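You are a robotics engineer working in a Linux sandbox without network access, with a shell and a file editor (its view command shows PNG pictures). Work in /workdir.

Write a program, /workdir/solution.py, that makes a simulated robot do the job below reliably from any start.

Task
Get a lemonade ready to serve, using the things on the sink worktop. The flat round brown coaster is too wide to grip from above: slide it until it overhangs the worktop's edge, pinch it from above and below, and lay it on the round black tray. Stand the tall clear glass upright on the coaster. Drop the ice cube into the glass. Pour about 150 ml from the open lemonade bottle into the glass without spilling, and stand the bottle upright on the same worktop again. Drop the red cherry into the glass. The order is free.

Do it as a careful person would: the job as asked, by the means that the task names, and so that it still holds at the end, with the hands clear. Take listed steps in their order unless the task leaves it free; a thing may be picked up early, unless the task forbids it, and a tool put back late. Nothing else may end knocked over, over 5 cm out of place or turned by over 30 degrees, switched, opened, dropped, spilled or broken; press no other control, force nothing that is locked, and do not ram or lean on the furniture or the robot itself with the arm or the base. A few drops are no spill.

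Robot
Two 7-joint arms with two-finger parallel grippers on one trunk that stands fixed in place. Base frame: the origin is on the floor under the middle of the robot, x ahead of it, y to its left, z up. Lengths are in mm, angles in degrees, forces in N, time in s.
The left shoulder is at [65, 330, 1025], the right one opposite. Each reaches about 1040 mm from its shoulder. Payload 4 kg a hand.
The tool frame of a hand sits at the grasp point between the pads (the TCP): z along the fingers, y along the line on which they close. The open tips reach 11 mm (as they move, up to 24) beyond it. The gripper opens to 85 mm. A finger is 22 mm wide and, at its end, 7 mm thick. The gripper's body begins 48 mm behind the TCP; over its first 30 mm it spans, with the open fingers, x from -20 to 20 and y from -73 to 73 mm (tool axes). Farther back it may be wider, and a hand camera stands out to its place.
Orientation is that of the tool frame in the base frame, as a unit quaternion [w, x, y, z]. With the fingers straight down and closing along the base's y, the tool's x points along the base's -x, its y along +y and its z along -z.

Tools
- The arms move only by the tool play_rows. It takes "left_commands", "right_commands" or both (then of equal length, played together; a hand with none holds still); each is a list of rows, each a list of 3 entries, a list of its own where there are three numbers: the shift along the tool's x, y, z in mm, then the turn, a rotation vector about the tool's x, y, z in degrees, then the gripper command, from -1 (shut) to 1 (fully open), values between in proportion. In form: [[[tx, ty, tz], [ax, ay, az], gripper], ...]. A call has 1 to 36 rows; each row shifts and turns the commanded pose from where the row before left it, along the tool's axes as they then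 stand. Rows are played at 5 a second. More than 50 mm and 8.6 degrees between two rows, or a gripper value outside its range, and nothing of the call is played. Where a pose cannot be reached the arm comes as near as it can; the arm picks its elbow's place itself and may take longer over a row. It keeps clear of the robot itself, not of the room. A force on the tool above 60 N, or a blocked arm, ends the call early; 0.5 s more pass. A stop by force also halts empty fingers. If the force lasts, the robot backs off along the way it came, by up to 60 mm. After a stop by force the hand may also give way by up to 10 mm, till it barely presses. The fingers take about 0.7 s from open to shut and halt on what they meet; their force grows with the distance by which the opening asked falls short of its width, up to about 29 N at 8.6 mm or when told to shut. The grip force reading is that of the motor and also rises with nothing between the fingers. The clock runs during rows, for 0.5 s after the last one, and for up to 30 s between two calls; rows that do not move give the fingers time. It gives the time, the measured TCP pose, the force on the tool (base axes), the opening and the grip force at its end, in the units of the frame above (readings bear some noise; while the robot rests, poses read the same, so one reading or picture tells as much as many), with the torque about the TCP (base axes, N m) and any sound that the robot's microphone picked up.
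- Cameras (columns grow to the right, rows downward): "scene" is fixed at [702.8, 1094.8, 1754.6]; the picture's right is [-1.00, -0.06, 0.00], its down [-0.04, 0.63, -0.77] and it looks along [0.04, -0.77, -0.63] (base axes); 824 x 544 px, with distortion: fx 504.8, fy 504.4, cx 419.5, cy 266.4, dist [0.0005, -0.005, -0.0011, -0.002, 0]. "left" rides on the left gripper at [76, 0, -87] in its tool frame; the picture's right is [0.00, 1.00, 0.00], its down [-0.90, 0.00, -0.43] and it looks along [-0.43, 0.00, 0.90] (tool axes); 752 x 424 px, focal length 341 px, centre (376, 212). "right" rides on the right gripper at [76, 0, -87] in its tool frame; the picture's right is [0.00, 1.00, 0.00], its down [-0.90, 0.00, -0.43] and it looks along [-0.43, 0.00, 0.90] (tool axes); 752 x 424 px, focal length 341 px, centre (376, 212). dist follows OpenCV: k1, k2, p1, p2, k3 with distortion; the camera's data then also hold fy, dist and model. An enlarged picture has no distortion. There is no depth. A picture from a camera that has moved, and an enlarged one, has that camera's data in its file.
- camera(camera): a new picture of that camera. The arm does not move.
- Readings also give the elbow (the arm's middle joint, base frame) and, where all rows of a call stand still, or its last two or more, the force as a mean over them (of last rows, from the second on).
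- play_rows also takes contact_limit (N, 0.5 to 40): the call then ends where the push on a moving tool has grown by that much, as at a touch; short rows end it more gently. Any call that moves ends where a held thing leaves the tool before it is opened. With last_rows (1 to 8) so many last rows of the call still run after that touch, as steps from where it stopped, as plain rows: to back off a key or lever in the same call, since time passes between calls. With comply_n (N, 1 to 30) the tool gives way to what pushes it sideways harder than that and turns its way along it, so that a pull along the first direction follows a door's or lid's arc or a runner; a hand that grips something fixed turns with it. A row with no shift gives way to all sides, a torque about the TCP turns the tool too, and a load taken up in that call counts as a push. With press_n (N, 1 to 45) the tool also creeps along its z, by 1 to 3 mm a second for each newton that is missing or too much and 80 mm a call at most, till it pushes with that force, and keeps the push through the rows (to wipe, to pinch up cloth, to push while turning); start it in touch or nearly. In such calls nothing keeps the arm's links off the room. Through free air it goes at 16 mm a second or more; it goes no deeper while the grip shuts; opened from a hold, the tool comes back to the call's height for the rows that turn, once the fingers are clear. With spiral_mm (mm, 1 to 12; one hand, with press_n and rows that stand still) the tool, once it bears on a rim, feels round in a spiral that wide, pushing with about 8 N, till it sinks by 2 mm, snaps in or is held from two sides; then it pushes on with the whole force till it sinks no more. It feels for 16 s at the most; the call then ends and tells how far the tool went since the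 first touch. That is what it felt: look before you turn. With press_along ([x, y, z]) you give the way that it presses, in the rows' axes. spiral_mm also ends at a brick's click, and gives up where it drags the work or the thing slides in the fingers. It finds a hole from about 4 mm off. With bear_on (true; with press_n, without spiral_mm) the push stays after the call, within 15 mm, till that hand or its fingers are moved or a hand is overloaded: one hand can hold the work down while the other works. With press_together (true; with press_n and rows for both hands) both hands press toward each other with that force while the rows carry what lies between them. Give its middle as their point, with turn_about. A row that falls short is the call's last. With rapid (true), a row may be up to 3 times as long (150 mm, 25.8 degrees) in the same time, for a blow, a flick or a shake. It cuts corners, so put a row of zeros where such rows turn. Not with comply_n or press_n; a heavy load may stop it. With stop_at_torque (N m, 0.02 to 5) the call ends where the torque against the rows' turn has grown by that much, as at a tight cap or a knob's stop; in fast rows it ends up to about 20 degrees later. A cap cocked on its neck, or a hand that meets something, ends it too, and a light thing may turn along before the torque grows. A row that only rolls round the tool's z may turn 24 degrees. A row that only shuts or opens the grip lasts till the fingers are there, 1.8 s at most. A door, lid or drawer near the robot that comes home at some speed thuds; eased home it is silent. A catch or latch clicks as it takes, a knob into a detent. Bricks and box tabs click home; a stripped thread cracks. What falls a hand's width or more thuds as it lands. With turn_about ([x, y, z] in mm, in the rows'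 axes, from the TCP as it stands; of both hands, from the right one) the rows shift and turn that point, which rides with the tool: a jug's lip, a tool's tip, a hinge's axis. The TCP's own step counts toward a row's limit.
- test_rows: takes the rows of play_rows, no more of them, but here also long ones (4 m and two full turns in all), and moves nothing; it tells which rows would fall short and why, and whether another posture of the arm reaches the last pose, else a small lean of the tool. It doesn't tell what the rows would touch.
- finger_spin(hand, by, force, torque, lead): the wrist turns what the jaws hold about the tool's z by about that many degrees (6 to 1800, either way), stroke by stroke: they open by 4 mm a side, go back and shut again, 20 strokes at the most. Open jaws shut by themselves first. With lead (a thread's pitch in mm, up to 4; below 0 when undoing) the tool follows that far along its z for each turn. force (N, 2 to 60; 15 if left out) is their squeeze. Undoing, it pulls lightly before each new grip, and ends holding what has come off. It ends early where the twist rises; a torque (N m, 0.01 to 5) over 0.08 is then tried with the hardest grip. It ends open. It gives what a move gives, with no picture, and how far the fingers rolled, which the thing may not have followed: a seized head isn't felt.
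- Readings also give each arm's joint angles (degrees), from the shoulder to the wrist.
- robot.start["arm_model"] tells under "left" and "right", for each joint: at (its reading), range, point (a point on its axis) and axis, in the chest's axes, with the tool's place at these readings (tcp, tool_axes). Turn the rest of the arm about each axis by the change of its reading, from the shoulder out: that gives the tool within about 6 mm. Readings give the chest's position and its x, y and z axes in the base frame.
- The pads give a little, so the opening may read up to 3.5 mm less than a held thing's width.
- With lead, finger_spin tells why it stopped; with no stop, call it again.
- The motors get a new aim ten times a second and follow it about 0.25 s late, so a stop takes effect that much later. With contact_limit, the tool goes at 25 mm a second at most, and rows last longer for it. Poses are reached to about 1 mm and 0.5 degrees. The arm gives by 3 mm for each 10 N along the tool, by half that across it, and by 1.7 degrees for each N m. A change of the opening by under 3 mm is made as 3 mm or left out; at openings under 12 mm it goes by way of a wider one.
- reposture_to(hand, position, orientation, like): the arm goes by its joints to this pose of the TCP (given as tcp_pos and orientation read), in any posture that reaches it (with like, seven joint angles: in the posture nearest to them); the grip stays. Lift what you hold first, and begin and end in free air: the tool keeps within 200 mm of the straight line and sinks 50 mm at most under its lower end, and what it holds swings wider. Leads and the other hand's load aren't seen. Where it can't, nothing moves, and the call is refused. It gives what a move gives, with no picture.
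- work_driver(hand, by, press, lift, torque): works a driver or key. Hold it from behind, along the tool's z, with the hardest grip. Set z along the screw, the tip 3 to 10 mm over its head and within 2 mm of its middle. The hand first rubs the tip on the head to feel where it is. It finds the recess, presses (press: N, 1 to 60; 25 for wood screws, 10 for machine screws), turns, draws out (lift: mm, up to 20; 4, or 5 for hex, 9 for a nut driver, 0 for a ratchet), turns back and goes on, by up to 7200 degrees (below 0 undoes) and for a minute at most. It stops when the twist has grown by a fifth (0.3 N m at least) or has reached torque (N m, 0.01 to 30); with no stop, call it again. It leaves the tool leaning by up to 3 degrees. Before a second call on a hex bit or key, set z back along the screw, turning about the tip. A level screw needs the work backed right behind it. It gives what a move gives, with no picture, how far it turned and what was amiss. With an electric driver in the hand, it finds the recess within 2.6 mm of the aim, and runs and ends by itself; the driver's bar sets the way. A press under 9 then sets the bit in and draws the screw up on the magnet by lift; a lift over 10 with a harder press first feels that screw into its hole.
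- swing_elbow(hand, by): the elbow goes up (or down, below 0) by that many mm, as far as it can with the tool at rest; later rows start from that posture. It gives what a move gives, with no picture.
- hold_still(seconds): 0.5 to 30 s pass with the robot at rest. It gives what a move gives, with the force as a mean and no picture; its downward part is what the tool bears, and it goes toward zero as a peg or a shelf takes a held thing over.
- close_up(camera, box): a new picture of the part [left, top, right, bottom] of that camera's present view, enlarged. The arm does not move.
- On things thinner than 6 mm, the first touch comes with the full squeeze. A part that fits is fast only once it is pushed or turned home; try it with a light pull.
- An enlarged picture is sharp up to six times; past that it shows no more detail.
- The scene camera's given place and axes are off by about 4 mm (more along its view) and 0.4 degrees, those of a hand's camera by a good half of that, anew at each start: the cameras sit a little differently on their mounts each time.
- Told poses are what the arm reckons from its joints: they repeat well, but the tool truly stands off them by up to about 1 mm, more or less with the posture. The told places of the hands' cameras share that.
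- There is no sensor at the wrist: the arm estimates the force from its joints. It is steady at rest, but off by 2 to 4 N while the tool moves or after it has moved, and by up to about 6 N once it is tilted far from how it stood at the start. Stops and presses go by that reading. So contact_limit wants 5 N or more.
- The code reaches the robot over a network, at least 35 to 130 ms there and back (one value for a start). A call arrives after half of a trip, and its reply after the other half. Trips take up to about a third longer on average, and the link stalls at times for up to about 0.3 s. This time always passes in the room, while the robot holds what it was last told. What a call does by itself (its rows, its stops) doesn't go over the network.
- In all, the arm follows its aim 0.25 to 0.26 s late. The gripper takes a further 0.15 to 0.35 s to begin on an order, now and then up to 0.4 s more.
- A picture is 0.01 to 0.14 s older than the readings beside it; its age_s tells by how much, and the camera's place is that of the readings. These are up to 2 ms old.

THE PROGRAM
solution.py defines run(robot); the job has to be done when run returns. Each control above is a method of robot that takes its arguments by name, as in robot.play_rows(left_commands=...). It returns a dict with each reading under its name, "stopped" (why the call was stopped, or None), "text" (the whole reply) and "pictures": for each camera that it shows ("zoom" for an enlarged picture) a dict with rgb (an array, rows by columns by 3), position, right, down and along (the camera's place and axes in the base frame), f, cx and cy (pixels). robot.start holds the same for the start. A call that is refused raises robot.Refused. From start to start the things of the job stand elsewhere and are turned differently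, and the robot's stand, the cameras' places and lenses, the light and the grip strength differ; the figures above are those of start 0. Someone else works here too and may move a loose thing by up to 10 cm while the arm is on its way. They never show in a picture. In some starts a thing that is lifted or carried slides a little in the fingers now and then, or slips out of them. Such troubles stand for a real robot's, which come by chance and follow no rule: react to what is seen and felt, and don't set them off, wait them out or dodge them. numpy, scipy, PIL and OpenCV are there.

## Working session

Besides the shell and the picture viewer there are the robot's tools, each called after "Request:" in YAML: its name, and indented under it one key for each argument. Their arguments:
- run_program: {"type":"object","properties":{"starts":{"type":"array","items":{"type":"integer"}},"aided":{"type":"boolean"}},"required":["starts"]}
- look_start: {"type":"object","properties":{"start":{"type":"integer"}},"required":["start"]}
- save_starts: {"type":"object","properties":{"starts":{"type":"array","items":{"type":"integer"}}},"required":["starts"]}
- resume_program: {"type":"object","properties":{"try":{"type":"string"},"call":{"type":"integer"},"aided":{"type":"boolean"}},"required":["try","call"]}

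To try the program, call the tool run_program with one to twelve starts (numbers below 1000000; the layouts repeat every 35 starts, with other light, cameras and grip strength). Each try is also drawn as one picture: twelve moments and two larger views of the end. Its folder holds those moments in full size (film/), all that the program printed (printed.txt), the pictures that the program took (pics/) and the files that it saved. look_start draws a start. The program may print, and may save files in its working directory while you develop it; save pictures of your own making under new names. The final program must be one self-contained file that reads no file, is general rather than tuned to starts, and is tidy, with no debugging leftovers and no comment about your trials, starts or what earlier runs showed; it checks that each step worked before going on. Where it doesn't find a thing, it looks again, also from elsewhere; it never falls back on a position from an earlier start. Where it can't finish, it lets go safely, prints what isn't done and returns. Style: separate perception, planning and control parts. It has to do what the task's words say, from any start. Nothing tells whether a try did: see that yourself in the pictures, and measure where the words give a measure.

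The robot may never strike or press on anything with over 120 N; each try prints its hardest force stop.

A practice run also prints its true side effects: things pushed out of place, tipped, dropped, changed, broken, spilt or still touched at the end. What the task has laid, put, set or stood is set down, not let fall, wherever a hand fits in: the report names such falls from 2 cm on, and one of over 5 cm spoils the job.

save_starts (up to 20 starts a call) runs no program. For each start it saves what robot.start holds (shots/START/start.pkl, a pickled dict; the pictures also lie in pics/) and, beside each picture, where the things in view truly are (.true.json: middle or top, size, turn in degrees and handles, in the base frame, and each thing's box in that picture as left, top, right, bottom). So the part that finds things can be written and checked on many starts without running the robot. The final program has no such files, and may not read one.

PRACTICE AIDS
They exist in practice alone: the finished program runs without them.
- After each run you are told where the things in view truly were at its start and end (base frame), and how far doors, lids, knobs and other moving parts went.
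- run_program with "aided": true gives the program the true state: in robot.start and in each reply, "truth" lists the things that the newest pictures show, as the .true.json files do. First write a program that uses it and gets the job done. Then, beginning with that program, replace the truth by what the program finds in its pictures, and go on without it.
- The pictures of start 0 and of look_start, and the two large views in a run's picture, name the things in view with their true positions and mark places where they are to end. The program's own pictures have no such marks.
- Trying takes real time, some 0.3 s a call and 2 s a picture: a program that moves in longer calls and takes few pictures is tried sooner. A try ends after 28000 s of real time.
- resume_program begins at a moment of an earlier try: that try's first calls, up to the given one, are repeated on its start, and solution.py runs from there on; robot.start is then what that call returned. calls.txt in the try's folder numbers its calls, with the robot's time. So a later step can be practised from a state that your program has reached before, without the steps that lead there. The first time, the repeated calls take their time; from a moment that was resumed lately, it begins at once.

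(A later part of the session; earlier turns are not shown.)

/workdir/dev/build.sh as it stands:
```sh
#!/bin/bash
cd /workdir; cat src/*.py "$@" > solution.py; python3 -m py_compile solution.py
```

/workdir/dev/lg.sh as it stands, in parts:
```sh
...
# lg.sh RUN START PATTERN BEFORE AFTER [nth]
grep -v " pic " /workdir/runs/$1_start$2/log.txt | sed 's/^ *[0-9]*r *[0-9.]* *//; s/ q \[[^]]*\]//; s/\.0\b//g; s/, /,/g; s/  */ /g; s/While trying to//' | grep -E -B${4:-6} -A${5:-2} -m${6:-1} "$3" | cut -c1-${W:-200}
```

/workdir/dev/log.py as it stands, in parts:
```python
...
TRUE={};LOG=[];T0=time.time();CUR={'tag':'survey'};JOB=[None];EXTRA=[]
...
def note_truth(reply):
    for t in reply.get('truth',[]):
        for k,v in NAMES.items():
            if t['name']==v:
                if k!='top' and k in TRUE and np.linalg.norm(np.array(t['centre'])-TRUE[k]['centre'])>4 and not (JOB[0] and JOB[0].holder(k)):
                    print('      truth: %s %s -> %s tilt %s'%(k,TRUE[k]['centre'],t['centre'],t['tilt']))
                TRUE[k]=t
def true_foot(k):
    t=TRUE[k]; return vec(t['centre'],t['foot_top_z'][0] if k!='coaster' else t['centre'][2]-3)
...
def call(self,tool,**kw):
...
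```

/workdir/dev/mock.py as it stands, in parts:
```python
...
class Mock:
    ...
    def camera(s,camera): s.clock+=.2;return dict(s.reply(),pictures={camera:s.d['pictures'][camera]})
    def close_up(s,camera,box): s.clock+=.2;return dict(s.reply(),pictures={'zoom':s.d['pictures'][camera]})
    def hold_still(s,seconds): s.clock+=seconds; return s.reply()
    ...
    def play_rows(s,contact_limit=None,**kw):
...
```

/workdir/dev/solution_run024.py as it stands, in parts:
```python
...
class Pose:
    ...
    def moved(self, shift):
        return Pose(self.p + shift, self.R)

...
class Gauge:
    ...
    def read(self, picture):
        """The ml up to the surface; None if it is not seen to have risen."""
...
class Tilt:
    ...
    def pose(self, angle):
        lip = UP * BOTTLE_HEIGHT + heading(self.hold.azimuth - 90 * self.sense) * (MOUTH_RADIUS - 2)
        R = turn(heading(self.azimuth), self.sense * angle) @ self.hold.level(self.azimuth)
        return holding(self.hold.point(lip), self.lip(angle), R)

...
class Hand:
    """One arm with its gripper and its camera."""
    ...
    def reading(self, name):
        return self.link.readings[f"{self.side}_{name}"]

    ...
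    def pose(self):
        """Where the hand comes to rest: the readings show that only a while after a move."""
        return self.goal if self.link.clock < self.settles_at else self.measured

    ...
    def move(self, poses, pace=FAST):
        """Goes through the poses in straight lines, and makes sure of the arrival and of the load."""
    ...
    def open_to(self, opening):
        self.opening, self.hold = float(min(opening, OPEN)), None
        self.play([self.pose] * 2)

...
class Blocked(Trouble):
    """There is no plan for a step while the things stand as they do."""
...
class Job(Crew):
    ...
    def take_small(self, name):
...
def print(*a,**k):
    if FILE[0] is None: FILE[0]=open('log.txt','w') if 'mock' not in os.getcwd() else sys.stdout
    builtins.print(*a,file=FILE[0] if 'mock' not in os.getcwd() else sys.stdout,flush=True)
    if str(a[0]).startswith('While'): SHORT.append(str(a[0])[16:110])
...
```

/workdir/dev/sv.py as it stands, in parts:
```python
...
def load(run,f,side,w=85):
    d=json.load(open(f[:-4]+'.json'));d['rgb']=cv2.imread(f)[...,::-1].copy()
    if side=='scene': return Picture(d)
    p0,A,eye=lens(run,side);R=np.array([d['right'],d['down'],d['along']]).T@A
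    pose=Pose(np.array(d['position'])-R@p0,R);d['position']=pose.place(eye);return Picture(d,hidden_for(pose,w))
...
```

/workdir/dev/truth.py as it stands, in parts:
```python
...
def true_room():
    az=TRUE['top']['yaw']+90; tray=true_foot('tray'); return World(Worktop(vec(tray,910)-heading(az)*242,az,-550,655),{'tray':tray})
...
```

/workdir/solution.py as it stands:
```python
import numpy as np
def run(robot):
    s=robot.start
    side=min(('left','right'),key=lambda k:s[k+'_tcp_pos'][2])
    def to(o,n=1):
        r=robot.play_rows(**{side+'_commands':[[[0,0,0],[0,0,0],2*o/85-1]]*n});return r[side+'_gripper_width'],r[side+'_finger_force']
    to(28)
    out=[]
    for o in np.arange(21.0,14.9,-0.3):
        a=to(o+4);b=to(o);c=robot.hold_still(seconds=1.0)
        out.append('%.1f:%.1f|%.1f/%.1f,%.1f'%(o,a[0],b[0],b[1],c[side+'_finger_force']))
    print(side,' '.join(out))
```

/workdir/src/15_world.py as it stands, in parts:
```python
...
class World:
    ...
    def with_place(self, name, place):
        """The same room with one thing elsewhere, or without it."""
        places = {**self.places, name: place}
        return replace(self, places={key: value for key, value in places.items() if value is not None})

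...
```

```bash
cd /workdir; cat src/52_look.py; grep -h -o '"name": "cocktail cherry"[^}]*' shots/*/pics/000_scene.true.json | head -3 | cut -c1-300;  python - <<'E'
import json,glob
for f in sorted(glob.glob('/workdir/shots/*/pics/000_scene.true.json'))[:12]:
    d=json.load(open(f))
    d=d if isinstance(d,list) else list(d.values())[0]
    print([ (t['name'],t.get('size')) for t in d if 'cherry' in t['name'] or 'coaster' in t['name']])
E
```

```text
    # ---- looking ----

    SURVEYS = (  # inward and leftward of the point looked at, slant toward the middle, elevation, distance
        [(inward, 350 * side, slant * -side, elevation, distance) for side in (1, -1) for
         inward, slant, elevation, distance in ((160, -35, 57, 530), (390, -20, 42, 660), (390, 20, 42, 660),
                                                (160, 35, 57, 530))],
        [(inward, leftward, slant, 50, 560) for leftward in (-480, -200, 200, 480)
         for inward, slant in ((130, -25), (400, 25))])

    def view(self, target, slant, elevation, distance):
        """Brings the camera of a free hand to see a target; gives that hand, or None if it cannot get there."""
        planner = self.planner()
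        stage = planner.moves.views(target, self.world.worktop.azimuth + slant, elevation, distance)
        try:
            plans = planner.by_either_hand(stage, sides=[side for side in SIDES if not self.hands[side].hold])
            return self.hands[self.begin(plans, "look there").side]
        except Trouble:
            return None

    def tour(self, views):
        """Pictures of the worktop from these views."""
        pictures = []
        for inward, leftward, *sight in views:
            target = self.world.worktop.at(inward, leftward)
            hand = self.view(target, *sight)
            if hand:
                middle = target + np.vstack([circle(230, 12), circle(130, 12) + UP * 160])
                pictures += [hand.picture(), hand.picture(middle)]
        return pictures

    def glance(self):
        """A first idea of the room, from all three cameras as they stand."""
        scene = Picture(self.link.call("camera", camera="scene")["pictures"]["scene"])
        return find_room([scene] + [hand.picture() for hand in self.hands.values()])

    def survey(self):
        """Finds the worktop and everything on it, from more sides while something is missing."""
        found, pictures = self.glance() or self.glance(), []
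        if found is None:
            raise Lost("tray")
        for views in self.SURVEYS:
            self.world = unexplored(found)
            pictures += self.tour(views)
            self.world = found = find_all(pictures) or found
            if all(name in self.world.places or self.search(name, pictures) for name in WIDTHS):
                break

    def inspect(self, name, place, slants):
        """Looks around a place from close by, till the thing is seen plainly or from two sides; tells whether."""
        height, others, hints = SHAPES[name][-1][1], self.world.with_place(name, None), []
        for slant in slants:
            hand = self.view(place + UP * height / 2, slant, 48, 260 + height + 200 * (name == "tray"))
            if hand:
                pictures = [hand.picture(), hand.picture(place + corners((-55, 55), (-55, 55), (0, height)))]
                found = sightings(others, name, pictures, place)[0]
                if found.score >= SEEN[name]:
                    plain = found.score >= SEEN[name] + 0.12 and apart(found.place, place) < 30
                    if plain or any(apart(found.place, hint) < 10 for hint in hints):
                        self.world = noted(self.world, name, found)
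                        return True
                    place = found.place
                    hints.append(place)
        return False

    def search(self, name, pictures):
        """Inspects the places at which these pictures hint at a thing; tells whether it was found."""
        guesses = sightings(self.world, name, pictures)[:4]
        return any(self.inspect(name, guess.place, (20, -35, 0)) for guess in guesses)

    def look_for(self, name, hand):
        """Finds a thing again near its last place, and notices what else was moved; gives the whole view."""
        around = self.world.places[name] + body_points(name) * [1.6, 1.6, 1.15]
        pictures = [hand.picture(), hand.picture(around)]
        held = [other.hold.name for other in self.hands.values() if other.hold]
        self.world = notice_moves(self.world, pictures, but=(name, *held))
        found = find_near(self.world, name, pictures)
        if found is None:
            raise Lost(name)
        self.world = noted(self.world, name, found)
        return pictures[0]

    def relocate(self, name):
        """Looks for a lost thing from other sides, and then all over the worktop; tells whether it was found."""
        if name in self.world.places and self.inspect(name, self.world.places[name], (0, -45, 45, 20)):
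            return True
        known, pictures = self.world if name == "tray" else self.world.with_place(name, None), []
        for views in self.SURVEYS:
            self.world = unexplored(known)
            pictures += self.tour(views)
            self.world = known
            if self.search(name, pictures):
                return True
        return False
"name": "cocktail cherry", "centre": [610.0, -130.0, 919.0], "size": [21.0, 20.0, 19.0], "yaw": 180.0, "tilt": 0, "foot_top_z": [910.0, 929.0], "box": [472, 220, 479, 227]
"name": "cocktail cherry", "centre": [560.0, -130.0, 919.0], "size": [21.0, 20.0, 19.0], "yaw": 180.0, "tilt": 0, "foot_top_z": [910.0, 929.0], "box": [408, 319, 416, 328]
"name": "cocktail cherry", "centre": [560.0, -180.0, 919.0], "size": [21.0, 20.0, 19.0], "yaw": -180.0, "tilt": 0, "foot_top_z": [910.0, 929.0], "box": [376, 310, 391, 325]Traceback (most recent call last):
  File "<stdin>", line 5, in <module>
TypeError: 'float' object is not iterable
```

```bash
cd /workdir; cat > dev/exp7.py <<'E'

def quick_world(self):
    note_truth(self.link.call('camera',camera='scene'))
    w=true_room()
    for k in WIDTHS:
        if k in TRUE: w=w.with_place(k,true_foot(k))
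    self.world=replace(w,clutter=[(true_foot(k),60.,280.) for k in('spray','soap') if k in TRUE])
def stair(self,hold):
    def to(o):
        self.open_to(o);return self.reading('gripper_width'),self.reading('finger_force')
    to(28);out=[]
    for o in np.arange(21.0,15.5,-0.3):
        a=to(o+4);b=to(o);self.link.call('hold_still',seconds=0.6)
        out.append('%.1f:%.1f/%.1f,%.1f'%(o,b[0],b[1],self.reading('finger_force')))
    to(40);m=to(0) if 0 else None
    builtins.print(' '.join(out));raise Blocked('done')
def work(self):
    quick_world(self);Hand.take=stair
    for _ in range(3):
        try: self.take_small('cherry')
        except Blocked: break
        except Trouble as e: print('While trying to exp',e)
    h=min(self.hands.values(),key=lambda h:h.pose.p[2]);h.move([h.pose.moved(UP*100)]);h.open_to(0);builtins.print('max',h.reading('finger_force'))
    return []
Job.work=work
E
sed -n 1,3p dev/truth.py > dev/truth_room.py; dev/build.sh dev/log.py dev/truth_room.py dev/exp7.py; grep -n "def with_place" -B12 -A8 src/15_world.py
```

```text
55-        return np.minimum(np.minimum(inward, WORKTOP_DEPTH - inward),
56-                          np.minimum(leftward - self.right_end, self.left_end - leftward))
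57-
58-
59-@dataclass
60-class World:
61-    """What is known of the room."""
62-    worktop: Worktop
63-    places: dict                                   # name -> middle of the thing's foot
64-    clutter: list = field(default_factory=list)    # (place, radius, height) of what else stands there
65-    ice_yaw: float = 0.0
66-
67:    def with_place(self, name, place):
68-        """The same room with one thing elsewhere, or without it."""
69-        places = {**self.places, name: place}
70-        return replace(self, places={key: value for key, value in places.items() if value is not None})
71-
72-    def with_move(self, name, place):
73-        """The same room with one thing elsewhere, and with it whatever it bears."""
74-        old, reach = self.places[name], SHAPES[name][0][0]
75-        return replace(self, places={key: at + place - old if at[2] > old[2] and apart(at, old) < reach else at
```

Request:
run_program:
  starts: [168,167,159,156,117,109,169,163]
  aided: true

```text
start 168: the program ran to its end; ended at 95 s after 74 calls; force stops 0; side effects: cherry broken; picture: runs/025_start168/film.png
truly, at the start (base frame, mm): coaster middle [660.0, -407.0, 913.0], turned -118.0 degrees; round tray middle [770.0, 0.0, 922.0], turned 180.0 degrees; tall glass middle [732.0, -284.0, 985.0], turned 98.0 degrees; ice cube middle [761.0, 373.0, 922.0], turned 60.0 degrees; lemonade bottle middle [613.0, 320.0, 1026.0], turned 104.0 degrees; right sink unit worktop top [838.0, 40.0, 910.0], turned -90.0 degrees; cocktail cherry middle [610.0, -180.0, 919.0], turned 180.0 degrees
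truly, at the end (base frame, mm): coaster middle [660.0, -407.0, 913.0], turned -118.0 degrees; round tray middle [770.0, 0.0, 922.0], turned 180.0 degrees; tall glass middle [732.0, -284.0, 985.0], turned 98.0 degrees; ice cube middle [761.0, 373.0, 922.0], turned 60.0 degrees; lemonade bottle middle [613.0, 320.0, 1026.0], turned 104.0 degrees; right sink unit worktop top [838.0, 40.0, 910.0], turned -90.0 degrees; cocktail cherry middle [610.0, -180.0, 919.0], turned -180.0 degrees; spray bottle middle [1038.0, -160.0, 1045.0], turned -120.0 degrees
truly, parts that move: sink unit cupboard door turns from 0 (shut) to 94 (open) degrees: 0 at the start, 0 to 0 on the way, 0 at the end
21.0:21.2/0.1,0.0 20.7:21.2/0.0,0.1 20.4:20.4/0.1,0.1 20.1:20.4/0.2,0.1 19.8:20.4/0.1,0.2 19.5:20.0/1.2,1.0 19.2:20.0/1.0,1.1 18.9:19.6/1.9,2.1 18.6:19.6/2.5,2.6 18.3:19.6/2.7,3.2 18.0:19.6/3.4,3.1 17.7:18.8/10.9,0.0 17.4:17.6/0.0,0.1 17.1:17.6/0.2,0.1 16.8:16.4/0.1,0.0 16.5:16.4/0.0,0.0 16.2:16.4/0.1,0.1 15.9:15.9/0.6,1.6 15.6:15.9/0.6,0.7
max 27.1
UNDONE; []; ml 0; clock 95

start 167: the program ran to its end; ended at 104 s after 74 calls; force stops 0; side effects: cherry broken; picture: runs/025_start167/film.png
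truly, at the start (base frame, mm): coaster middle [717.0, -257.0, 913.0], turned 175.0 degrees; round tray middle [720.0, 150.0, 922.0], turned 180.0 degrees; tall glass middle [764.0, -136.0, 985.0], turned 1.0 degrees; ice cube middle [781.0, 419.0, 922.0], turned 116.0 degrees; lemonade bottle middle [619.0, 602.0, 1026.0], turned -28.0 degrees; right sink unit worktop top [788.0, 190.0, 910.0], turned -90.0 degrees; cocktail cherry middle [560.0, -30.0, 919.0], turned 180.0 degrees
truly, at the end (base frame, mm): coaster middle [717.0, -257.0, 913.0], turned 175.0 degrees; round tray middle [720.0, 150.0, 922.0], turned 180.0 degrees; tall glass middle [764.0, -136.0, 985.0], turned 1.0 degrees; ice cube middle [781.0, 419.0, 922.0], turned 116.0 degrees; lemonade bottle middle [619.0, 602.0, 1026.0], turned -28.0 degrees; right sink unit worktop top [788.0, 190.0, 910.0], turned -90.0 degrees; cocktail cherry middle [559.0, -29.0, 919.0], turned -179.0 degrees; spray bottle middle [988.0, -10.0, 1045.0], turned -120.0 degrees
truly, parts that move: sink unit cupboard door turns from 0 (shut) to 94 (open) degrees: 0 at the start, 0 to 0 on the way, 0 at the end
21.0:21.1/0.1,0.1 20.7:21.1/0.0,0.1 20.4:20.4/0.9,0.9 20.1:20.7/1.0,0.2 19.8:20.4/2.0,2.1 19.5:20.4/2.5,3.1 19.2:20.1/3.3,3.7 18.9:20.1/3.1,3.8 18.6:19.7/10.3,1.4 18.3:18.4/0.8,0.4 18.0:18.4/0.2,0.3 17.7:18.0/1.2,1.2 17.4:18.0/2.8,2.4 17.1:18.0/3.2,3.2 16.8:18.0/3.8,3.9 16.5:18.0/2.9,3.8 16.2:17.7/7.6,0.1 15.9:16.0/0.0,0.1 15.6:15.3/0.3,0.1
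max 29.1
UNDONE; []; ml 0; clock 104

start 159: the program ran to its end; ended at 104 s after 73 calls; force stops 0; side effects: cherry broken; picture: runs/025_start159/film.png
truly, at the start (base frame, mm): coaster middle [693.0, -416.0, 913.0], turned -68.0 degrees; round tray middle [770.0, 50.0, 922.0], turned 180.0 degrees; tall glass middle [726.0, -202.0, 985.0], turned 54.0 degrees; ice cube middle [702.0, 481.0, 922.0], turned -59.0 degrees; lemonade bottle middle [843.0, 520.0, 1026.0], turned 53.0 degrees; right sink unit worktop top [838.0, 90.0, 910.0], turned -90.0 degrees; cocktail cherry middle [610.0, -130.0, 919.0], turned 180.0 degrees
truly, at the end (base frame, mm): coaster middle [693.0, -416.0, 913.0], turned -68.0 degrees; round tray middle [770.0, 50.0, 922.0], turned 180.0 degrees; tall glass middle [726.0, -202.0, 985.0], turned 54.0 degrees; ice cube middle [702.0, 481.0, 922.0], turned -59.0 degrees; lemonade bottle middle [843.0, 520.0, 1026.0], turned 53.0 degrees; right sink unit worktop top [838.0, 90.0, 910.0], turned -90.0 degrees; cocktail cherry middle [610.0, -130.0, 919.0], turned 180.0 degrees; spray bottle middle [1038.0, -110.0, 1045.0], turned -120.0 degrees
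truly, parts that move: sink unit cupboard door turns from 0 (shut) to 94 (open) degrees: 0 at the start, 0 to 0 on the way, 0 at the end
21.0:21.3/0.1,0.0 20.7:21.3/0.1,0.0 20.4:20.4/0.8,0.5 20.1:20.7/0.7,0.9 19.8:20.4/2.3,2.6 19.5:19.9/2.9,3.4 19.2:19.9/3.3,3.1 18.9:19.9/3.9,3.8 18.6:19.9/4.2,3.5 18.3:19.9/4.2,4.3 18.0:14.3/28.1,0.0 17.7:17.9/0.0,0.0 17.4:17.1/0.0,0.2 17.1:17.1/0.0,0.0 16.8:17.1/0.0,0.0 16.5:16.0/0.0,0.0 16.2:16.0/0.0,0.1 15.9:16.0/0.1,0.1 15.6:15.7/1.1,1.3
max 32.0
UNDONE; []; ml 0; clock 104

start 156: the program ran to its end; ended at 125 s after 74 calls; force stops 0; side effects: none; picture: runs/025_start156/film.png
truly, at the start (base frame, mm): coaster middle [604.0, -322.0, 913.0], turned 144.0 degrees; round tray middle [720.0, 50.0, 922.0], turned 180.0 degrees; tall glass middle [924.0, -375.0, 985.0], turned -33.0 degrees; ice cube middle [636.0, 322.0, 922.0], turned 145.0 degrees; lemonade bottle middle [710.0, 528.0, 1026.0], turned -59.0 degrees; right sink unit worktop top [788.0, 90.0, 910.0], turned -90.0 degrees; cocktail cherry middle [560.0, -130.0, 919.0], turned 180.0 degrees
truly, at the end (base frame, mm): coaster middle [604.0, -322.0, 913.0], turned 144.0 degrees; round tray middle [720.0, 50.0, 922.0], turned 180.0 degrees; tall glass middle [924.0, -375.0, 985.0], turned -33.0 degrees; ice cube middle [636.0, 322.0, 922.0], turned 145.0 degrees; lemonade bottle middle [710.0, 528.0, 1026.0], turned -59.0 degrees; right sink unit worktop top [788.0, 90.0, 910.0], turned -90.0 degrees; cocktail cherry middle [560.0, -130.0, 919.0], turned 180.0 degrees; spray bottle middle [988.0, -110.0, 1045.0], turned -120.0 degrees
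truly, parts that move: sink unit cupboard door turns from 0 (shut) to 94 (open) degrees: 0 at the start, 0 to 0 on the way, 0 at the end
21.0:21.1/0.1,0.0 20.7:21.1/0.1,0.2 20.4:20.7/0.4,1.0 20.1:20.7/0.5,0.3 19.8:20.3/1.1,1.3 19.5:20.3/1.6,2.0 19.2:20.3/2.8,1.6 18.9:20.3/2.2,1.7 18.6:19.9/7.3,19.2 18.3:19.1/1.5,1.4 18.0:19.1/2.2,1.4 17.7:19.1/2.2,2.6 17.4:19.1/2.3,2.4 17.1:18.7/3.5,3.4 16.8:18.7/4.0,3.8 16.5:18.7/4.1,3.9 16.2:18.7/4.5,4.3 15.9:18.7/4.3,4.2 15.6:18.7/5.9,6.1
max 18.2
UNDONE; []; ml 0; clock 124

start 117: the program ran to its end; ended at 138 s after 75 calls; force stops 0; side effects: cherry broken; picture: runs/025_start117/film.png
truly, at the start (base frame, mm): coaster middle [530.0, -494.0, 913.0], turned 156.0 degrees; round tray middle [720.0, -50.0, 922.0], turned 180.0 degrees; tall glass middle [810.0, -497.0, 985.0], turned 59.0 degrees; ice cube middle [600.0, 199.0, 922.0], turned 101.0 degrees; lemonade bottle middle [709.0, 437.0, 1026.0], turned 177.0 degrees; right sink unit worktop top [788.0, -9.0, 910.0], turned -90.0 degrees; cocktail cherry middle [560.0, -230.0, 919.0], turned -180.0 degrees
truly, at the end (base frame, mm): coaster middle [530.0, -494.0, 913.0], turned 156.0 degrees; round tray middle [720.0, -50.0, 922.0], turned 180.0 degrees; tall glass middle [810.0, -497.0, 985.0], turned 59.0 degrees; ice cube middle [600.0, 199.0, 922.0], turned 101.0 degrees; lemonade bottle middle [709.0, 437.0, 1026.0], turned 177.0 degrees; right sink unit worktop top [788.0, -9.0, 910.0], turned -90.0 degrees; cocktail cherry middle [560.0, -230.0, 919.0], turned -180.0 degrees; spray bottle middle [988.0, -209.0, 1045.0], turned -120.0 degrees
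truly, parts that move: spray bottle trigger turns from 0 (shut) to 20 (open) degrees: -0 at the start, -0 to -0 on the way, -0 at the end; sink unit cupboard door turns from 0 (shut) to 94 (open) degrees: 0 at the start, 0 to 0 on the way, 0 at the end
21.0:21.3/0.0,0.0 20.7:21.3/0.1,0.0 20.4:20.5/0.4,0.2 20.1:20.9/1.1,0.5 19.8:20.5/1.6,1.9 19.5:20.1/3.4,2.7 19.2:23.2/0.1,0.0 18.9:18.2/0.0,0.0 18.6:18.2/0.1,0.1 18.3:18.2/0.0,0.0 18.0:18.2/0.1,0.1 17.7:17.5/0.7,0.4 17.4:17.9/0.8,0.3 17.1:17.5/2.2,2.0 16.8:17.5/0.9,1.0 16.5:16.3/30.7,0.1 16.2:16.3/1.7,2.2 15.9:16.7/0.4,0.8 15.6:16.3/1.9,2.1
max 31.4
UNDONE; []; ml 0; clock 138

start 109: the program ran to its end; ended at 132 s after 74 calls; force stops 0; side effects: none; picture: runs/025_start109/film.png
truly, at the start (base frame, mm): coaster middle [182.0, -715.0, 913.0], turned 174.0 degrees; round tray middle [544.0, -474.0, 922.0], turned 135.0 degrees; tall glass middle [445.0, -911.0, 985.0], turned 61.0 degrees; ice cube middle [427.0, -283.0, 922.0], turned -133.0 degrees; lemonade bottle middle [908.0, -185.0, 1026.0], turned 2.0 degrees; right sink unit worktop top [621.0, -493.0, 910.0], turned -135.0 degrees; cocktail cherry middle [304.0, -488.0, 919.0], turned 135.0 degrees
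truly, at the end (base frame, mm): coaster middle [182.0, -715.0, 913.0], turned 174.0 degrees; round tray middle [544.0, -474.0, 922.0], turned 135.0 degrees; tall glass middle [445.0, -911.0, 985.0], turned 61.0 degrees; ice cube middle [427.0, -283.0, 922.0], turned -133.0 degrees; lemonade bottle middle [908.0, -185.0, 1026.0], turned 2.0 degrees; right sink unit worktop top [621.0, -493.0, 910.0], turned -135.0 degrees; cocktail cherry middle [304.0, -488.0, 919.0], turned 136.0 degrees; spray bottle middle [621.0, -776.0, 1045.0], turned -165.0 degrees
truly, parts that move: sink unit cupboard door turns from 0 (shut) to 94 (open) degrees: 0 at the start, 0 to 0 on the way, 0 at the end
21.0:21.2/0.1,0.1 20.7:21.2/0.0,0.0 20.4:20.4/1.2,0.8 20.1:20.8/0.2,0.9 19.8:20.4/1.4,1.5 19.5:20.0/2.4,2.8 19.2:20.0/2.9,3.3 18.9:20.0/3.4,3.5 18.6:20.0/3.1,3.7 18.3:20.0/3.5,3.8 18.0:19.2/11.1,4.8 17.7:20.0/3.4,4.5 17.4:19.6/5.7,6.2 17.1:19.6/6.5,6.6 16.8:19.6/6.5,6.8 16.5:19.6/6.9,6.9 16.2:19.6/7.6,7.0 15.9:19.2/9.8,9.3 15.6:19.2/9.6,9.3
max 26.2
UNDONE; []; ml 0; clock 132

start 169: the program ran to its end; ended at 130 s after 73 calls; force stops 0; side effects: cherry broken; picture: runs/025_start169/film.png
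truly, at the start (base frame, mm): coaster middle [635.0, -285.0, 913.0], turned 19.0 degrees; round tray middle [720.0, 100.0, 922.0], turned 180.0 degrees; tall glass middle [855.0, -259.0, 985.0], turned -81.0 degrees; ice cube middle [686.0, 351.0, 922.0], turned 6.0 degrees; lemonade bottle middle [535.0, 403.0, 1026.0], turned -11.0 degrees; right sink unit worktop top [788.0, 140.0, 910.0], turned -90.0 degrees; cocktail cherry middle [560.0, -80.0, 919.0], turned 180.0 degrees
truly, at the end (base frame, mm): coaster middle [635.0, -285.0, 913.0], turned 19.0 degrees; round tray middle [720.0, 100.0, 922.0], turned 180.0 degrees; tall glass middle [855.0, -259.0, 985.0], turned -81.0 degrees; ice cube middle [686.0, 351.0, 922.0], turned 6.0 degrees; lemonade bottle middle [535.0, 403.0, 1026.0], turned -11.0 degrees; right sink unit worktop top [788.0, 140.0, 910.0], turned -90.0 degrees; cocktail cherry middle [558.0, -79.0, 919.0], turned 178.0 degrees; spray bottle middle [988.0, -60.0, 1045.0], turned -120.0 degrees
truly, parts that move: spray bottle trigger turns from 0 (shut) to 20 (open) degrees: -0 at the start, -0 to -0 on the way, -0 at the end; sink unit cupboard door turns from 0 (shut) to 94 (open) degrees: 0 at the start, 0 to 0 on the way, 0 at the end
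21.0:21.2/0.1,0.1 20.7:21.2/0.0,0.1 20.4:20.4/0.2,0.3 20.1:20.4/0.0,0.0 19.8:20.4/0.2,0.1 19.5:20.0/1.4,1.2 19.2:20.0/0.8,0.4 18.9:20.0/0.0,0.1 18.6:18.8/0.0,0.1 18.3:18.0/0.1,0.1 18.0:18.0/0.1,0.0 17.7:18.0/0.1,0.1 17.4:16.8/0.1,0.1 17.1:16.8/0.0,0.2 16.8:16.8/0.0,0.0 16.5:16.8/0.0,0.0 16.2:16.4/0.4,0.5 15.9:16.4/0.6,0.3 15.6:16.0/2.5,2.6
max 34.2
UNDONE; []; ml 0; clock 130

start 163: the program ran to its end; ended at 135 s after 74 calls; force stops 0; side effects: cherry broken; picture: runs/025_start163/film.png
truly, at the start (base frame, mm): coaster middle [780.0, -370.0, 913.0], turned 38.0 degrees; round tray middle [720.0, 0.0, 922.0], turned 180.0 degrees; tall glass middle [968.0, -298.0, 985.0], turned -161.0 degrees; ice cube middle [765.0, 324.0, 922.0], turned -132.0 degrees; lemonade bottle middle [661.0, 454.0, 1026.0], turned 122.0 degrees; right sink unit worktop top [788.0, 40.0, 910.0], turned -90.0 degrees; cocktail cherry middle [560.0, -180.0, 919.0], turned 180.0 degrees
truly, at the end (base frame, mm): coaster middle [780.0, -370.0, 913.0], turned 38.0 degrees; round tray middle [720.0, 0.0, 922.0], turned 180.0 degrees; tall glass middle [968.0, -298.0, 985.0], turned -161.0 degrees; ice cube middle [765.0, 324.0, 922.0], turned -132.0 degrees; lemonade bottle middle [661.0, 454.0, 1026.0], turned 122.0 degrees; right sink unit worktop top [788.0, 40.0, 910.0], turned -90.0 degrees; cocktail cherry middle [560.0, -181.0, 919.0], turned -180.0 degrees; spray bottle middle [988.0, -160.0, 1045.0], turned -120.0 degrees
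truly, parts that move: sink unit cupboard door turns from 0 (shut) to 94 (open) degrees: 0 at the start, 0 to 0 on the way, 0 at the end
21.0:21.1/0.0,0.0 20.7:21.1/0.0,0.0 20.4:20.5/0.7,0.7 20.1:20.8/0.7,0.4 19.8:20.5/2.2,2.1 19.5:20.5/3.1,2.8 19.2:19.8/3.5,3.4 18.9:19.8/3.9,2.9 18.6:15.7/25.9,0.1 18.3:17.9/0.1,0.0 18.0:17.9/0.1,0.0 17.7:17.9/0.0,0.0 17.4:17.3/0.0,0.1 17.1:17.3/0.0,0.0 16.8:17.3/0.0,0.0 16.5:16.3/0.9,1.2 16.2:16.3/1.1,0.8 15.9:16.3/2.4,1.9 15.6:16.3/1.1,1.2
max 28.8
UNDONE; []; ml 0; clock 134
```

```bash
cd /workdir; cat > dev/exp7.py <<'E'

def quick_world(self):
    note_truth(self.link.call('camera',camera='scene'))
    w=true_room()
    for k in WIDTHS:
        if k in TRUE: w=w.with_place(k,true_foot(k))
    self.world=replace(w,clutter=[(true_foot(k),60.,280.) for k in('spray','soap') if k in TRUE],ice_yaw=TRUE['ice']['yaw']%90 if 'ice' in TRUE else 0)
def stair(self,hold):
    R=self.link.robot;k=self.side+'_';sg=[1]
    def rd(r): return r['clock'],r[k+'gripper_width'],r[k+'finger_force']
    def to(o,shift=0):
        sg[0]*=-1
        return rd(R.play_rows(**{k+'commands':[[[shift*sg[0],0,0],[0,0,0],2*o/85-1]]}))
    def width(W):
        for o in np.arange(W+0.4,5,-0.4):
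            to(o+4.5);to(o);_,w,f=rd(R.hold_still(seconds=.5))
            if f>0.9 and w>o+0.2: return w
    W=WIDTHS[hold.name]+1.0;to(W+8)
    for s in ((0.7,1.0,1.3,1.6,1.9,2.2,2.6,3.0,4.0,6.0) if hold.name=='ice' else (3.0,2.6,3.5,3.0,2.6,0.7,0.7,2.2,4.0,1.0,1.3,1.6,1.9)):
        if hold.name!='ice' or s==0.7: W=width(W)
        t0=to(W-s+5.5)[0];S=[to(W-s,0.3)]
        for i in range(9): S.append(rd(R.close_up(camera=self.side,box=[0,0,40,30])))
        S+=[rd(R.hold_still(seconds=1.0))]
        print(hold.name,'W %.1f s %.1f'%(W,s),' '.join('%.2f:%.1f/%.0f'%(t-t0,w,f) for t,w,f in S))
    self.link.readings=R.hold_still(seconds=.5);self.open_to(60);raise Blocked('done')
def work(self):
    quick_world(self);Hand.take=stair
    for name in('cherry','ice'):
      for _ in range(3):
        try: self.take_small(name)
        except Blocked: break
        except (Trouble,LookupError) as e: print('While trying to exp',e)
    return []
Job.work=work
E
dev/build.sh dev/log.py dev/truth_room.py dev/exp7.py
```

```text
(no output)
```

Request:
run_program:
  starts: [168,159,156]
  aided: true

```text
start 168: the program ran to its end; ended at 194 s after 149 calls; force stops 0; side effects: ice is still touched; picture: runs/026_start168/film.png
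truly, at the start (base frame, mm): coaster middle [660.0, -407.0, 913.0], turned -118.0 degrees; round tray middle [770.0, 0.0, 922.0], turned 180.0 degrees; tall glass middle [732.0, -284.0, 985.0], turned 98.0 degrees; ice cube middle [761.0, 373.0, 922.0], turned 60.0 degrees; lemonade bottle middle [613.0, 320.0, 1026.0], turned 104.0 degrees; right sink unit worktop top [838.0, 40.0, 910.0], turned -90.0 degrees; cocktail cherry middle [610.0, -180.0, 919.0], turned 180.0 degrees
truly, at the end (base frame, mm): coaster middle [660.0, -407.0, 913.0], turned -118.0 degrees; round tray middle [770.0, 0.0, 922.0], turned 180.0 degrees; tall glass middle [732.0, -284.0, 985.0], turned 98.0 degrees; ice cube middle [744.0, 385.0, 922.0], turned 60.0 degrees; lemonade bottle middle [613.0, 320.0, 1026.0], turned 104.0 degrees; right sink unit worktop top [838.0, 40.0, 910.0], turned -90.0 degrees; cocktail cherry middle [562.0, -100.0, 919.0], turned -169.0 degrees; lid middle [900.0, 350.0, 918.0], turned 180.0 degrees; washing-up liquid middle [1048.0, 140.0, 1022.0], turned -100.0 degrees
truly, parts that move: sink unit cupboard door turns from 0 (shut) to 94 (open) degrees: 0 at the start, 0 to 0 on the way, 0 at the end
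UNDONE; []; ml 0; clock 168; exp; exp; exp; exp; exp; exp

start 159: the program ran to its end; ended at 271 s after 204 calls; force stops 0; side effects: ice is still touched; picture: runs/026_start159/film.png
truly, at the start (base frame, mm): coaster middle [693.0, -416.0, 913.0], turned -68.0 degrees; round tray middle [770.0, 50.0, 922.0], turned 180.0 degrees; tall glass middle [726.0, -202.0, 985.0], turned 54.0 degrees; ice cube middle [702.0, 481.0, 922.0], turned -59.0 degrees; lemonade bottle middle [843.0, 520.0, 1026.0], turned 53.0 degrees; right sink unit worktop top [838.0, 90.0, 910.0], turned -90.0 degrees; cocktail cherry middle [610.0, -130.0, 919.0], turned 180.0 degrees
truly, at the end (base frame, mm): coaster middle [693.0, -416.0, 913.0], turned -68.0 degrees; round tray middle [770.0, 50.0, 922.0], turned 180.0 degrees; tall glass middle [726.0, -202.0, 985.0], turned 54.0 degrees; ice cube middle [688.0, 477.0, 922.0], turned -60.0 degrees; lemonade bottle middle [843.0, 520.0, 1026.0], turned 53.0 degrees; right sink unit worktop top [838.0, 90.0, 910.0], turned -90.0 degrees; cocktail cherry middle [626.0, -124.0, 919.0], turned 110.0 degrees; lid middle [900.0, 400.0, 918.0], turned 180.0 degrees
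truly, parts that move: sink unit cupboard door turns from 0 (shut) to 94 (open) degrees: 0 at the start, 0 to 0 on the way, 0 at the end; spray bottle trigger turns from 0 (shut) to 20 (open) degrees: -0 at the start, -0 to -0 on the way, -0 at the end
UNDONE; []; ml 0; clock 243; exp; exp; exp; exp; exp; exp

start 156: the program ran to its end; ended at 332 s after 138 calls; force stops 0; side effects: ice is still touched; picture: runs/026_start156/film.png
truly, at the start (base frame, mm): coaster middle [604.0, -322.0, 913.0], turned 144.0 degrees; round tray middle [720.0, 50.0, 922.0], turned 180.0 degrees; tall glass middle [924.0, -375.0, 985.0], turned -33.0 degrees; ice cube middle [636.0, 322.0, 922.0], turned 145.0 degrees; lemonade bottle middle [710.0, 528.0, 1026.0], turned -59.0 degrees; right sink unit worktop top [788.0, 90.0, 910.0], turned -90.0 degrees; cocktail cherry middle [560.0, -130.0, 919.0], turned 180.0 degrees
truly, at the end (base frame, mm): coaster middle [604.0, -322.0, 913.0], turned 144.0 degrees; round tray middle [720.0, 50.0, 922.0], turned 180.0 degrees; tall glass middle [924.0, -375.0, 985.0], turned -33.0 degrees; ice cube middle [621.0, 295.0, 922.0], turned 150.0 degrees; lemonade bottle middle [710.0, 528.0, 1026.0], turned -59.0 degrees; right sink unit worktop top [788.0, 90.0, 910.0], turned -90.0 degrees; cocktail cherry middle [598.0, -115.0, 919.0], turned -121.0 degrees; lid middle [850.0, 400.0, 918.0], turned 180.0 degrees; washing-up liquid middle [998.0, 190.0, 1022.0], turned -100.0 degrees
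truly, parts that move: sink unit cupboard door turns from 0 (shut) to 94 (open) degrees: 0 at the start, 0 to 0 on the way, 0 at the end
UNDONE; []; ml 0; clock 307; exp; exp; exp; exp; exp; exp
```

```bash
cd /workdir; for s in 168 159 156; do grep -h "^cherry W\|^ice W\|While" runs/026_start$s/log.txt | sed 's/ [0-9.]*:/ /3g'; echo; done
```

```text
While trying to exp 'clock'
While trying to exp 'clock'
While trying to exp the cherry or something near it is not where it was
While trying to exp 'clock'
While trying to exp the ice or something near it is not where it was
While trying to exp 'clock'

While trying to exp 'clock'
While trying to exp 'clock'
While trying to exp 'clock'
While trying to exp 'clock'
While trying to exp 'clock'
While trying to exp 'clock'

While trying to exp 'clock'
While trying to exp the cherry or something near it is not where it was
While trying to exp 'clock'
While trying to exp 'clock'
While trying to exp the ice or something near it is not where it was
While trying to exp 'clock'
```

```bash
cd /workdir; python - <<'E'
s=open('dev/exp7.py').read()
s=s.replace("for i in range(9): S.append(rd(R.close_up(camera=self.side,box=[0,0,40,30])))","for i in range(9 if CAM[0] else 3): S.append(rd(R.camera(camera=self.side) if CAM[0] else R.hold_still(seconds=.5)))")
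s=s.replace("    W=WIDTHS[hold.name]+1.0;to(W+8)","    r=R.camera(camera=self.side);CAM=['clock' in r and k+'finger_force' in r];print('cherry W keys',list(r))\n    W=WIDTHS[hold.name]+1.0;to(W+8)")
s=s.replace("self.open_to(60);raise","self.open_to(60);self.move([self.pose.moved(UP*100)]);raise")
open('dev/exp7.py','w').write(s)
E
dev/build.sh dev/log.py dev/truth_room.py dev/exp7.py
```

```text
(no output)
```

Request:
run_program:
  starts: [168,159,156]
  aided: true

```text
start 168: the program ran to its end; ended at 422 s after 353 calls; force stops 0; side effects: cherry broken; picture: runs/027_start168/film.png
truly, at the start (base frame, mm): coaster middle [660.0, -407.0, 913.0], turned -118.0 degrees; round tray middle [770.0, 0.0, 922.0], turned 180.0 degrees; tall glass middle [732.0, -284.0, 985.0], turned 98.0 degrees; ice cube middle [761.0, 373.0, 922.0], turned 60.0 degrees; lemonade bottle middle [613.0, 320.0, 1026.0], turned 104.0 degrees; right sink unit worktop top [838.0, 40.0, 910.0], turned -90.0 degrees; cocktail cherry middle [610.0, -180.0, 919.0], turned 180.0 degrees
truly, at the end (base frame, mm): coaster middle [660.0, -407.0, 913.0], turned -118.0 degrees; round tray middle [770.0, 0.0, 922.0], turned 180.0 degrees; tall glass middle [732.0, -284.0, 985.0], turned 98.0 degrees; ice cube middle [761.0, 375.0, 922.0], turned 60.0 degrees; lemonade bottle middle [613.0, 320.0, 1026.0], turned 104.0 degrees; right sink unit worktop top [838.0, 40.0, 910.0], turned -90.0 degrees; cocktail cherry middle [610.0, -183.0, 919.0], turned -176.0 degrees; lid middle [900.0, 350.0, 918.0], turned 180.0 degrees; washing-up liquid middle [1048.0, 140.0, 1022.0], turned -100.0 degrees
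truly, parts that move: sink unit cupboard door turns from 0 (shut) to 94 (open) degrees: 0 at the start, 0 to 0 on the way, 0 at the end
UNDONE; []; ml 0; clock 422

start 159: the program ran to its end; ended at 462 s after 370 calls; force stops 0; side effects: cherry broken; picture: runs/027_start159/film.png
truly, at the start (base frame, mm): coaster middle [693.0, -416.0, 913.0], turned -68.0 degrees; round tray middle [770.0, 50.0, 922.0], turned 180.0 degrees; tall glass middle [726.0, -202.0, 985.0], turned 54.0 degrees; ice cube middle [702.0, 481.0, 922.0], turned -59.0 degrees; lemonade bottle middle [843.0, 520.0, 1026.0], turned 53.0 degrees; right sink unit worktop top [838.0, 90.0, 910.0], turned -90.0 degrees; cocktail cherry middle [610.0, -130.0, 919.0], turned 180.0 degrees
truly, at the end (base frame, mm): coaster middle [693.0, -416.0, 913.0], turned -68.0 degrees; round tray middle [770.0, 50.0, 922.0], turned 180.0 degrees; tall glass middle [726.0, -202.0, 985.0], turned 54.0 degrees; ice cube middle [701.0, 481.0, 922.0], turned -59.0 degrees; lemonade bottle middle [843.0, 520.0, 1026.0], turned 53.0 degrees; right sink unit worktop top [838.0, 90.0, 910.0], turned -90.0 degrees; cocktail cherry middle [606.0, -131.0, 919.0], turned 179.0 degrees; lid middle [900.0, 400.0, 918.0], turned 180.0 degrees
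truly, parts that move: sink unit cupboard door turns from 0 (shut) to 94 (open) degrees: 0 at the start, 0 to 0 on the way, 0 at the end
UNDONE; []; ml 0; clock 462

start 156: the program ran to its end; ended at 468 s after 333 calls; force stops 0; side effects: none; picture: runs/027_start156/film.png
truly, at the start (base frame, mm): coaster middle [604.0, -322.0, 913.0], turned 144.0 degrees; round tray middle [720.0, 50.0, 922.0], turned 180.0 degrees; tall glass middle [924.0, -375.0, 985.0], turned -33.0 degrees; ice cube middle [636.0, 322.0, 922.0], turned 145.0 degrees; lemonade bottle middle [710.0, 528.0, 1026.0], turned -59.0 degrees; right sink unit worktop top [788.0, 90.0, 910.0], turned -90.0 degrees; cocktail cherry middle [560.0, -130.0, 919.0], turned 180.0 degrees
truly, at the end (base frame, mm): coaster middle [604.0, -322.0, 913.0], turned 144.0 degrees; round tray middle [720.0, 50.0, 922.0], turned 180.0 degrees; tall glass middle [924.0, -375.0, 985.0], turned -33.0 degrees; ice cube middle [636.0, 321.0, 922.0], turned 145.0 degrees; lemonade bottle middle [710.0, 528.0, 1026.0], turned -59.0 degrees; right sink unit worktop top [788.0, 90.0, 910.0], turned -90.0 degrees; cocktail cherry middle [560.0, -131.0, 919.0], turned 179.0 degrees; lid middle [850.0, 400.0, 918.0], turned 180.0 degrees; washing-up liquid middle [998.0, 190.0, 1022.0], turned -100.0 degrees
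truly, parts that move: sink unit cupboard door turns from 0 (shut) to 94 (open) degrees: 0 at the start, 0 to 0 on the way, 0 at the end
UNDONE; []; ml 0; clock 468
```

```bash
cd /workdir; for s in 168 159 156; do grep -h "^cherry W\|^ice W\|While" runs/027_start$s/log.txt | sed 's/ [0-9.]*:/ /3g' | cut -c1-200; echo; done
```

```text
cherry W keys ['stopped', 'text', 'taken', 'truth', 'pictures']
cherry W 20.0 s 3.0 0.90:19.2/6 2.00:19.2/6 19.2/6 19.2/6 19.2/6
cherry W 19.6 s 2.6 0.90:19.2/5 2.00:19.2/4 19.2/5 19.2/4 19.2/4
cherry W 20.0 s 3.5 1.10:18.8/7 2.20:18.8/7 18.8/8 18.8/7 18.8/7
cherry W 20.0 s 3.0 1.10:19.2/5 2.20:19.2/6 19.2/6 19.2/6 19.2/6
cherry W 19.6 s 2.6 1.10:19.2/4 2.20:19.2/5 19.2/5 19.2/4 19.2/5
cherry W 19.6 s 0.7 1.10:19.6/1 2.20:19.6/1 19.6/1 19.6/1 19.6/1
cherry W 19.6 s 0.7 1.20:19.6/1 2.20:19.6/1 19.6/1 19.6/2 19.6/0
cherry W 19.6 s 2.2 1.10:19.2/4 2.10:19.2/5 19.2/5 19.2/4 19.2/5
cherry W 19.6 s 4.0 0.90:18.8/9 2.00:18.8/9 18.8/9 18.8/9 18.8/9
cherry W 19.6 s 1.0 1.20:19.2/2 2.20:19.2/2 19.2/2 19.2/3 19.2/2
cherry W 19.6 s 1.3 1.00:19.2/2 2.10:19.2/2 19.2/3 19.2/2 19.2/2
cherry W 20.0 s 1.6 1.10:17.2/32 2.20:18.4/0 18.4/0 18.4/0 18.4/0
cherry W 16.8 s 1.9 1.10:16.4/5 2.20:16.4/4 16.4/5 16.4/4 16.4/5
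cherry W keys ['stopped', 'text', 'taken', 'truth', 'pictures']
ice W 26.0 s 0.7 0.90:26.0/1 1.90:26.0/0 26.0/0 26.0/0 26.0/1
ice W 26.0 s 1.0 1.10:26.0/3 2.20:26.0/3 26.0/3 26.0/3 26.0/3
ice W 26.0 s 1.3 1.30:26.0/33 2.40:26.0/33 26.0/33 26.0/32 26.0/32
ice W 26.0 s 1.6 1.30:26.0/18 2.40:26.0/18 26.0/18 26.0/18 26.0/18
ice W 26.0 s 1.9 1.30:26.0/18 2.40:26.0/18 26.0/18 26.0/18 26.0/18
ice W 26.0 s 2.2 1.30:26.0/18 2.40:26.0/19 26.0/19 26.0/18 26.0/19
ice W 26.0 s 2.6 1.40:26.0/19 2.40:26.0/18 26.0/18 26.0/18 26.0/18
ice W 26.0 s 3.0 1.40:26.0/18 2.40:26.0/18 26.0/18 26.0/19 26.0/18
ice W 26.0 s 4.0 1.60:26.0/19 2.70:26.0/20 26.0/19 26.0/19 26.0/19
ice W 26.0 s 6.0 1.60:26.0/18 2.70:26.0/18 26.0/18 26.0/18 26.0/18

cherry W keys ['stopped', 'text', 'taken', 'truth', 'pictures']
cherry W 20.4 s 3.0 1.20:19.6/8 2.30:19.6/7 19.6/8 19.6/8 19.6/8
cherry W 20.4 s 2.6 1.90:14.8/20 3.00:17.9/0 17.9/0 17.9/0 17.9/0
cherry W 15.7 s 3.5 1.00:15.1/8 2.10:15.1/8 15.1/8 15.1/8 15.1/8
cherry W 16.0 s 3.0 1.20:15.1/7 2.30:15.1/7 15.1/7 15.1/7 15.1/7
cherry W 15.7 s 2.6 1.20:15.1/5 2.30:15.1/5 15.1/5 15.1/5 15.1/5
cherry W 15.7 s 0.7 1.20:15.7/1 2.30:15.7/1 15.7/1 15.7/1 15.7/1
cherry W 15.7 s 0.7 1.00:16.0/1 2.10:16.0/1 16.0/1 16.0/1 16.0/1
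cherry W 16.0 s 2.2 1.20:15.1/4 2.30:15.1/4 15.1/4 15.1/4 15.1/4
cherry W 15.7 s 4.0 1.20:14.8/11 2.30:14.8/11 14.8/11 14.8/11 14.8/11
cherry W 15.7 s 1.0 1.00:15.7/3 2.00:15.7/3 15.7/3 15.7/3 15.7/3
cherry W 15.7 s 1.3 1.00:15.7/3 2.10:15.7/3 15.7/4 15.7/3 15.7/3
cherry W 15.7 s 1.6 1.10:14.8/22 2.20:14.0/0 14.0/0 14.0/0 14.0/1
cherry W 14.0 s 1.9 1.00:13.7/6 2.10:13.7/6 13.7/5 13.7/5 13.7/5
cherry W keys ['stopped', 'text', 'taken', 'truth', 'pictures']
ice W 26.0 s 0.7 1.20:26.0/0 2.30:26.0/0 26.0/0 26.0/0 26.0/1
ice W 26.0 s 1.0 1.20:26.0/3 2.30:26.0/3 26.0/3 26.0/4 26.0/3
ice W 26.0 s 1.3 1.20:26.0/4 2.30:26.0/4 26.0/4 26.0/4 26.0/4
ice W 26.0 s 1.6 1.40:26.0/17 2.50:26.0/17 26.0/17 26.0/17 26.0/17
ice W 26.0 s 1.9 1.40:26.0/18 2.50:26.0/18 26.0/17 26.0/17 26.0/17
ice W 26.0 s 2.2 1.40:26.0/18 2.50:26.0/17 26.0/17 26.0/17 26.0/18
ice W 26.0 s 2.6 1.60:26.0/17 2.60:26.0/17 26.0/17 26.0/17 26.0/17
ice W 26.0 s 3.0 1.20:26.0/17 2.30:26.0/17 26.0/17 26.0/17 26.0/17
ice W 26.0 s 4.0 1.10:26.0/17 2.20:26.0/17 26.0/17 26.0/17 26.0/17
ice W 26.0 s 6.0 1.50:26.0/26 2.60:26.0/26 26.0/26 26.0/26 26.0/26

cherry W keys ['stopped', 'text', 'taken', 'truth', 'pictures']
cherry W 20.3 s 3.0 1.10:19.9/5 2.20:19.9/5 19.9/5 19.9/5 19.9/4
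cherry W 20.3 s 2.6 1.10:19.9/4 2.20:19.9/4 19.9/4 19.9/4 19.9/5
cherry W 20.3 s 3.5 1.20:19.5/5 2.30:19.5/6 19.5/5 19.5/6 19.5/5
cherry W 20.7 s 3.0 1.20:19.9/4 2.30:19.9/4 19.9/4 19.9/4 19.9/4
cherry W 20.3 s 2.6 1.20:19.9/3 2.30:19.9/3 19.9/2 19.9/3 19.9/3
cherry W 20.3 s 0.7 0.90:20.3/2 2.00:20.3/1 20.3/1 20.3/2 20.3/2
cherry W 20.3 s 0.7 0.90:20.3/2 2.00:20.3/2 20.3/2 20.3/1 20.3/2
cherry W 20.3 s 2.2 1.20:19.9/3 2.20:19.9/3 19.9/3 19.9/3 19.9/3
cherry W 20.3 s 4.0 1.10:19.5/7 2.20:19.5/8 19.5/8 19.5/8 19.5/7
cherry W 19.9 s 1.0 1.00:19.9/2 2.10:19.9/2 19.9/2 19.9/2 19.9/2
cherry W 19.9 s 1.3 1.20:19.9/2 2.30:19.9/2 19.9/2 19.9/2 19.9/2
cherry W 19.9 s 1.6 1.00:19.5/3 2.10:19.5/3 19.5/3 19.5/3 19.5/3
cherry W 19.9 s 1.9 1.20:19.5/3 2.30:19.5/3 19.5/3 19.5/3 19.5/4
cherry W keys ['stopped', 'text', 'taken', 'truth', 'pictures']
ice W 26.1 s 0.7 1.20:26.1/1 2.20:26.1/0 26.1/0 26.1/0 26.1/0
ice W 26.1 s 1.0 1.20:26.1/2 2.20:26.1/2 26.1/2 26.1/2 26.1/1
ice W 26.1 s 1.3 2.00:26.1/3 3.00:26.1/4 26.1/3 26.1/3 26.1/2
ice W 26.1 s 1.6 1.60:26.1/2 2.70:26.1/3 26.1/3 26.1/3 26.1/2
ice W 26.1 s 1.9 1.60:26.1/4 2.70:26.1/4 26.1/4 26.1/4 26.1/4
ice W 26.1 s 2.2 5.50:26.1/4 6.60:26.1/4 26.1/4 26.1/5 26.1/4
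ice W 26.1 s 2.6 1.00:26.1/4 2.10:26.1/5 26.1/5 26.1/4 26.1/5
ice W 26.1 s 3.0 5.50:26.1/5 6.60:26.1/4 26.1/4 26.1/4 26.1/5
ice W 26.1 s 4.0 5.50:26.1/6 6.60:26.1/7 26.1/6 26.1/6 26.1/7
ice W 26.1 s 6.0 1.40:26.1/21 2.50:26.1/20 26.1/20 26.1/21 26.1/20
```

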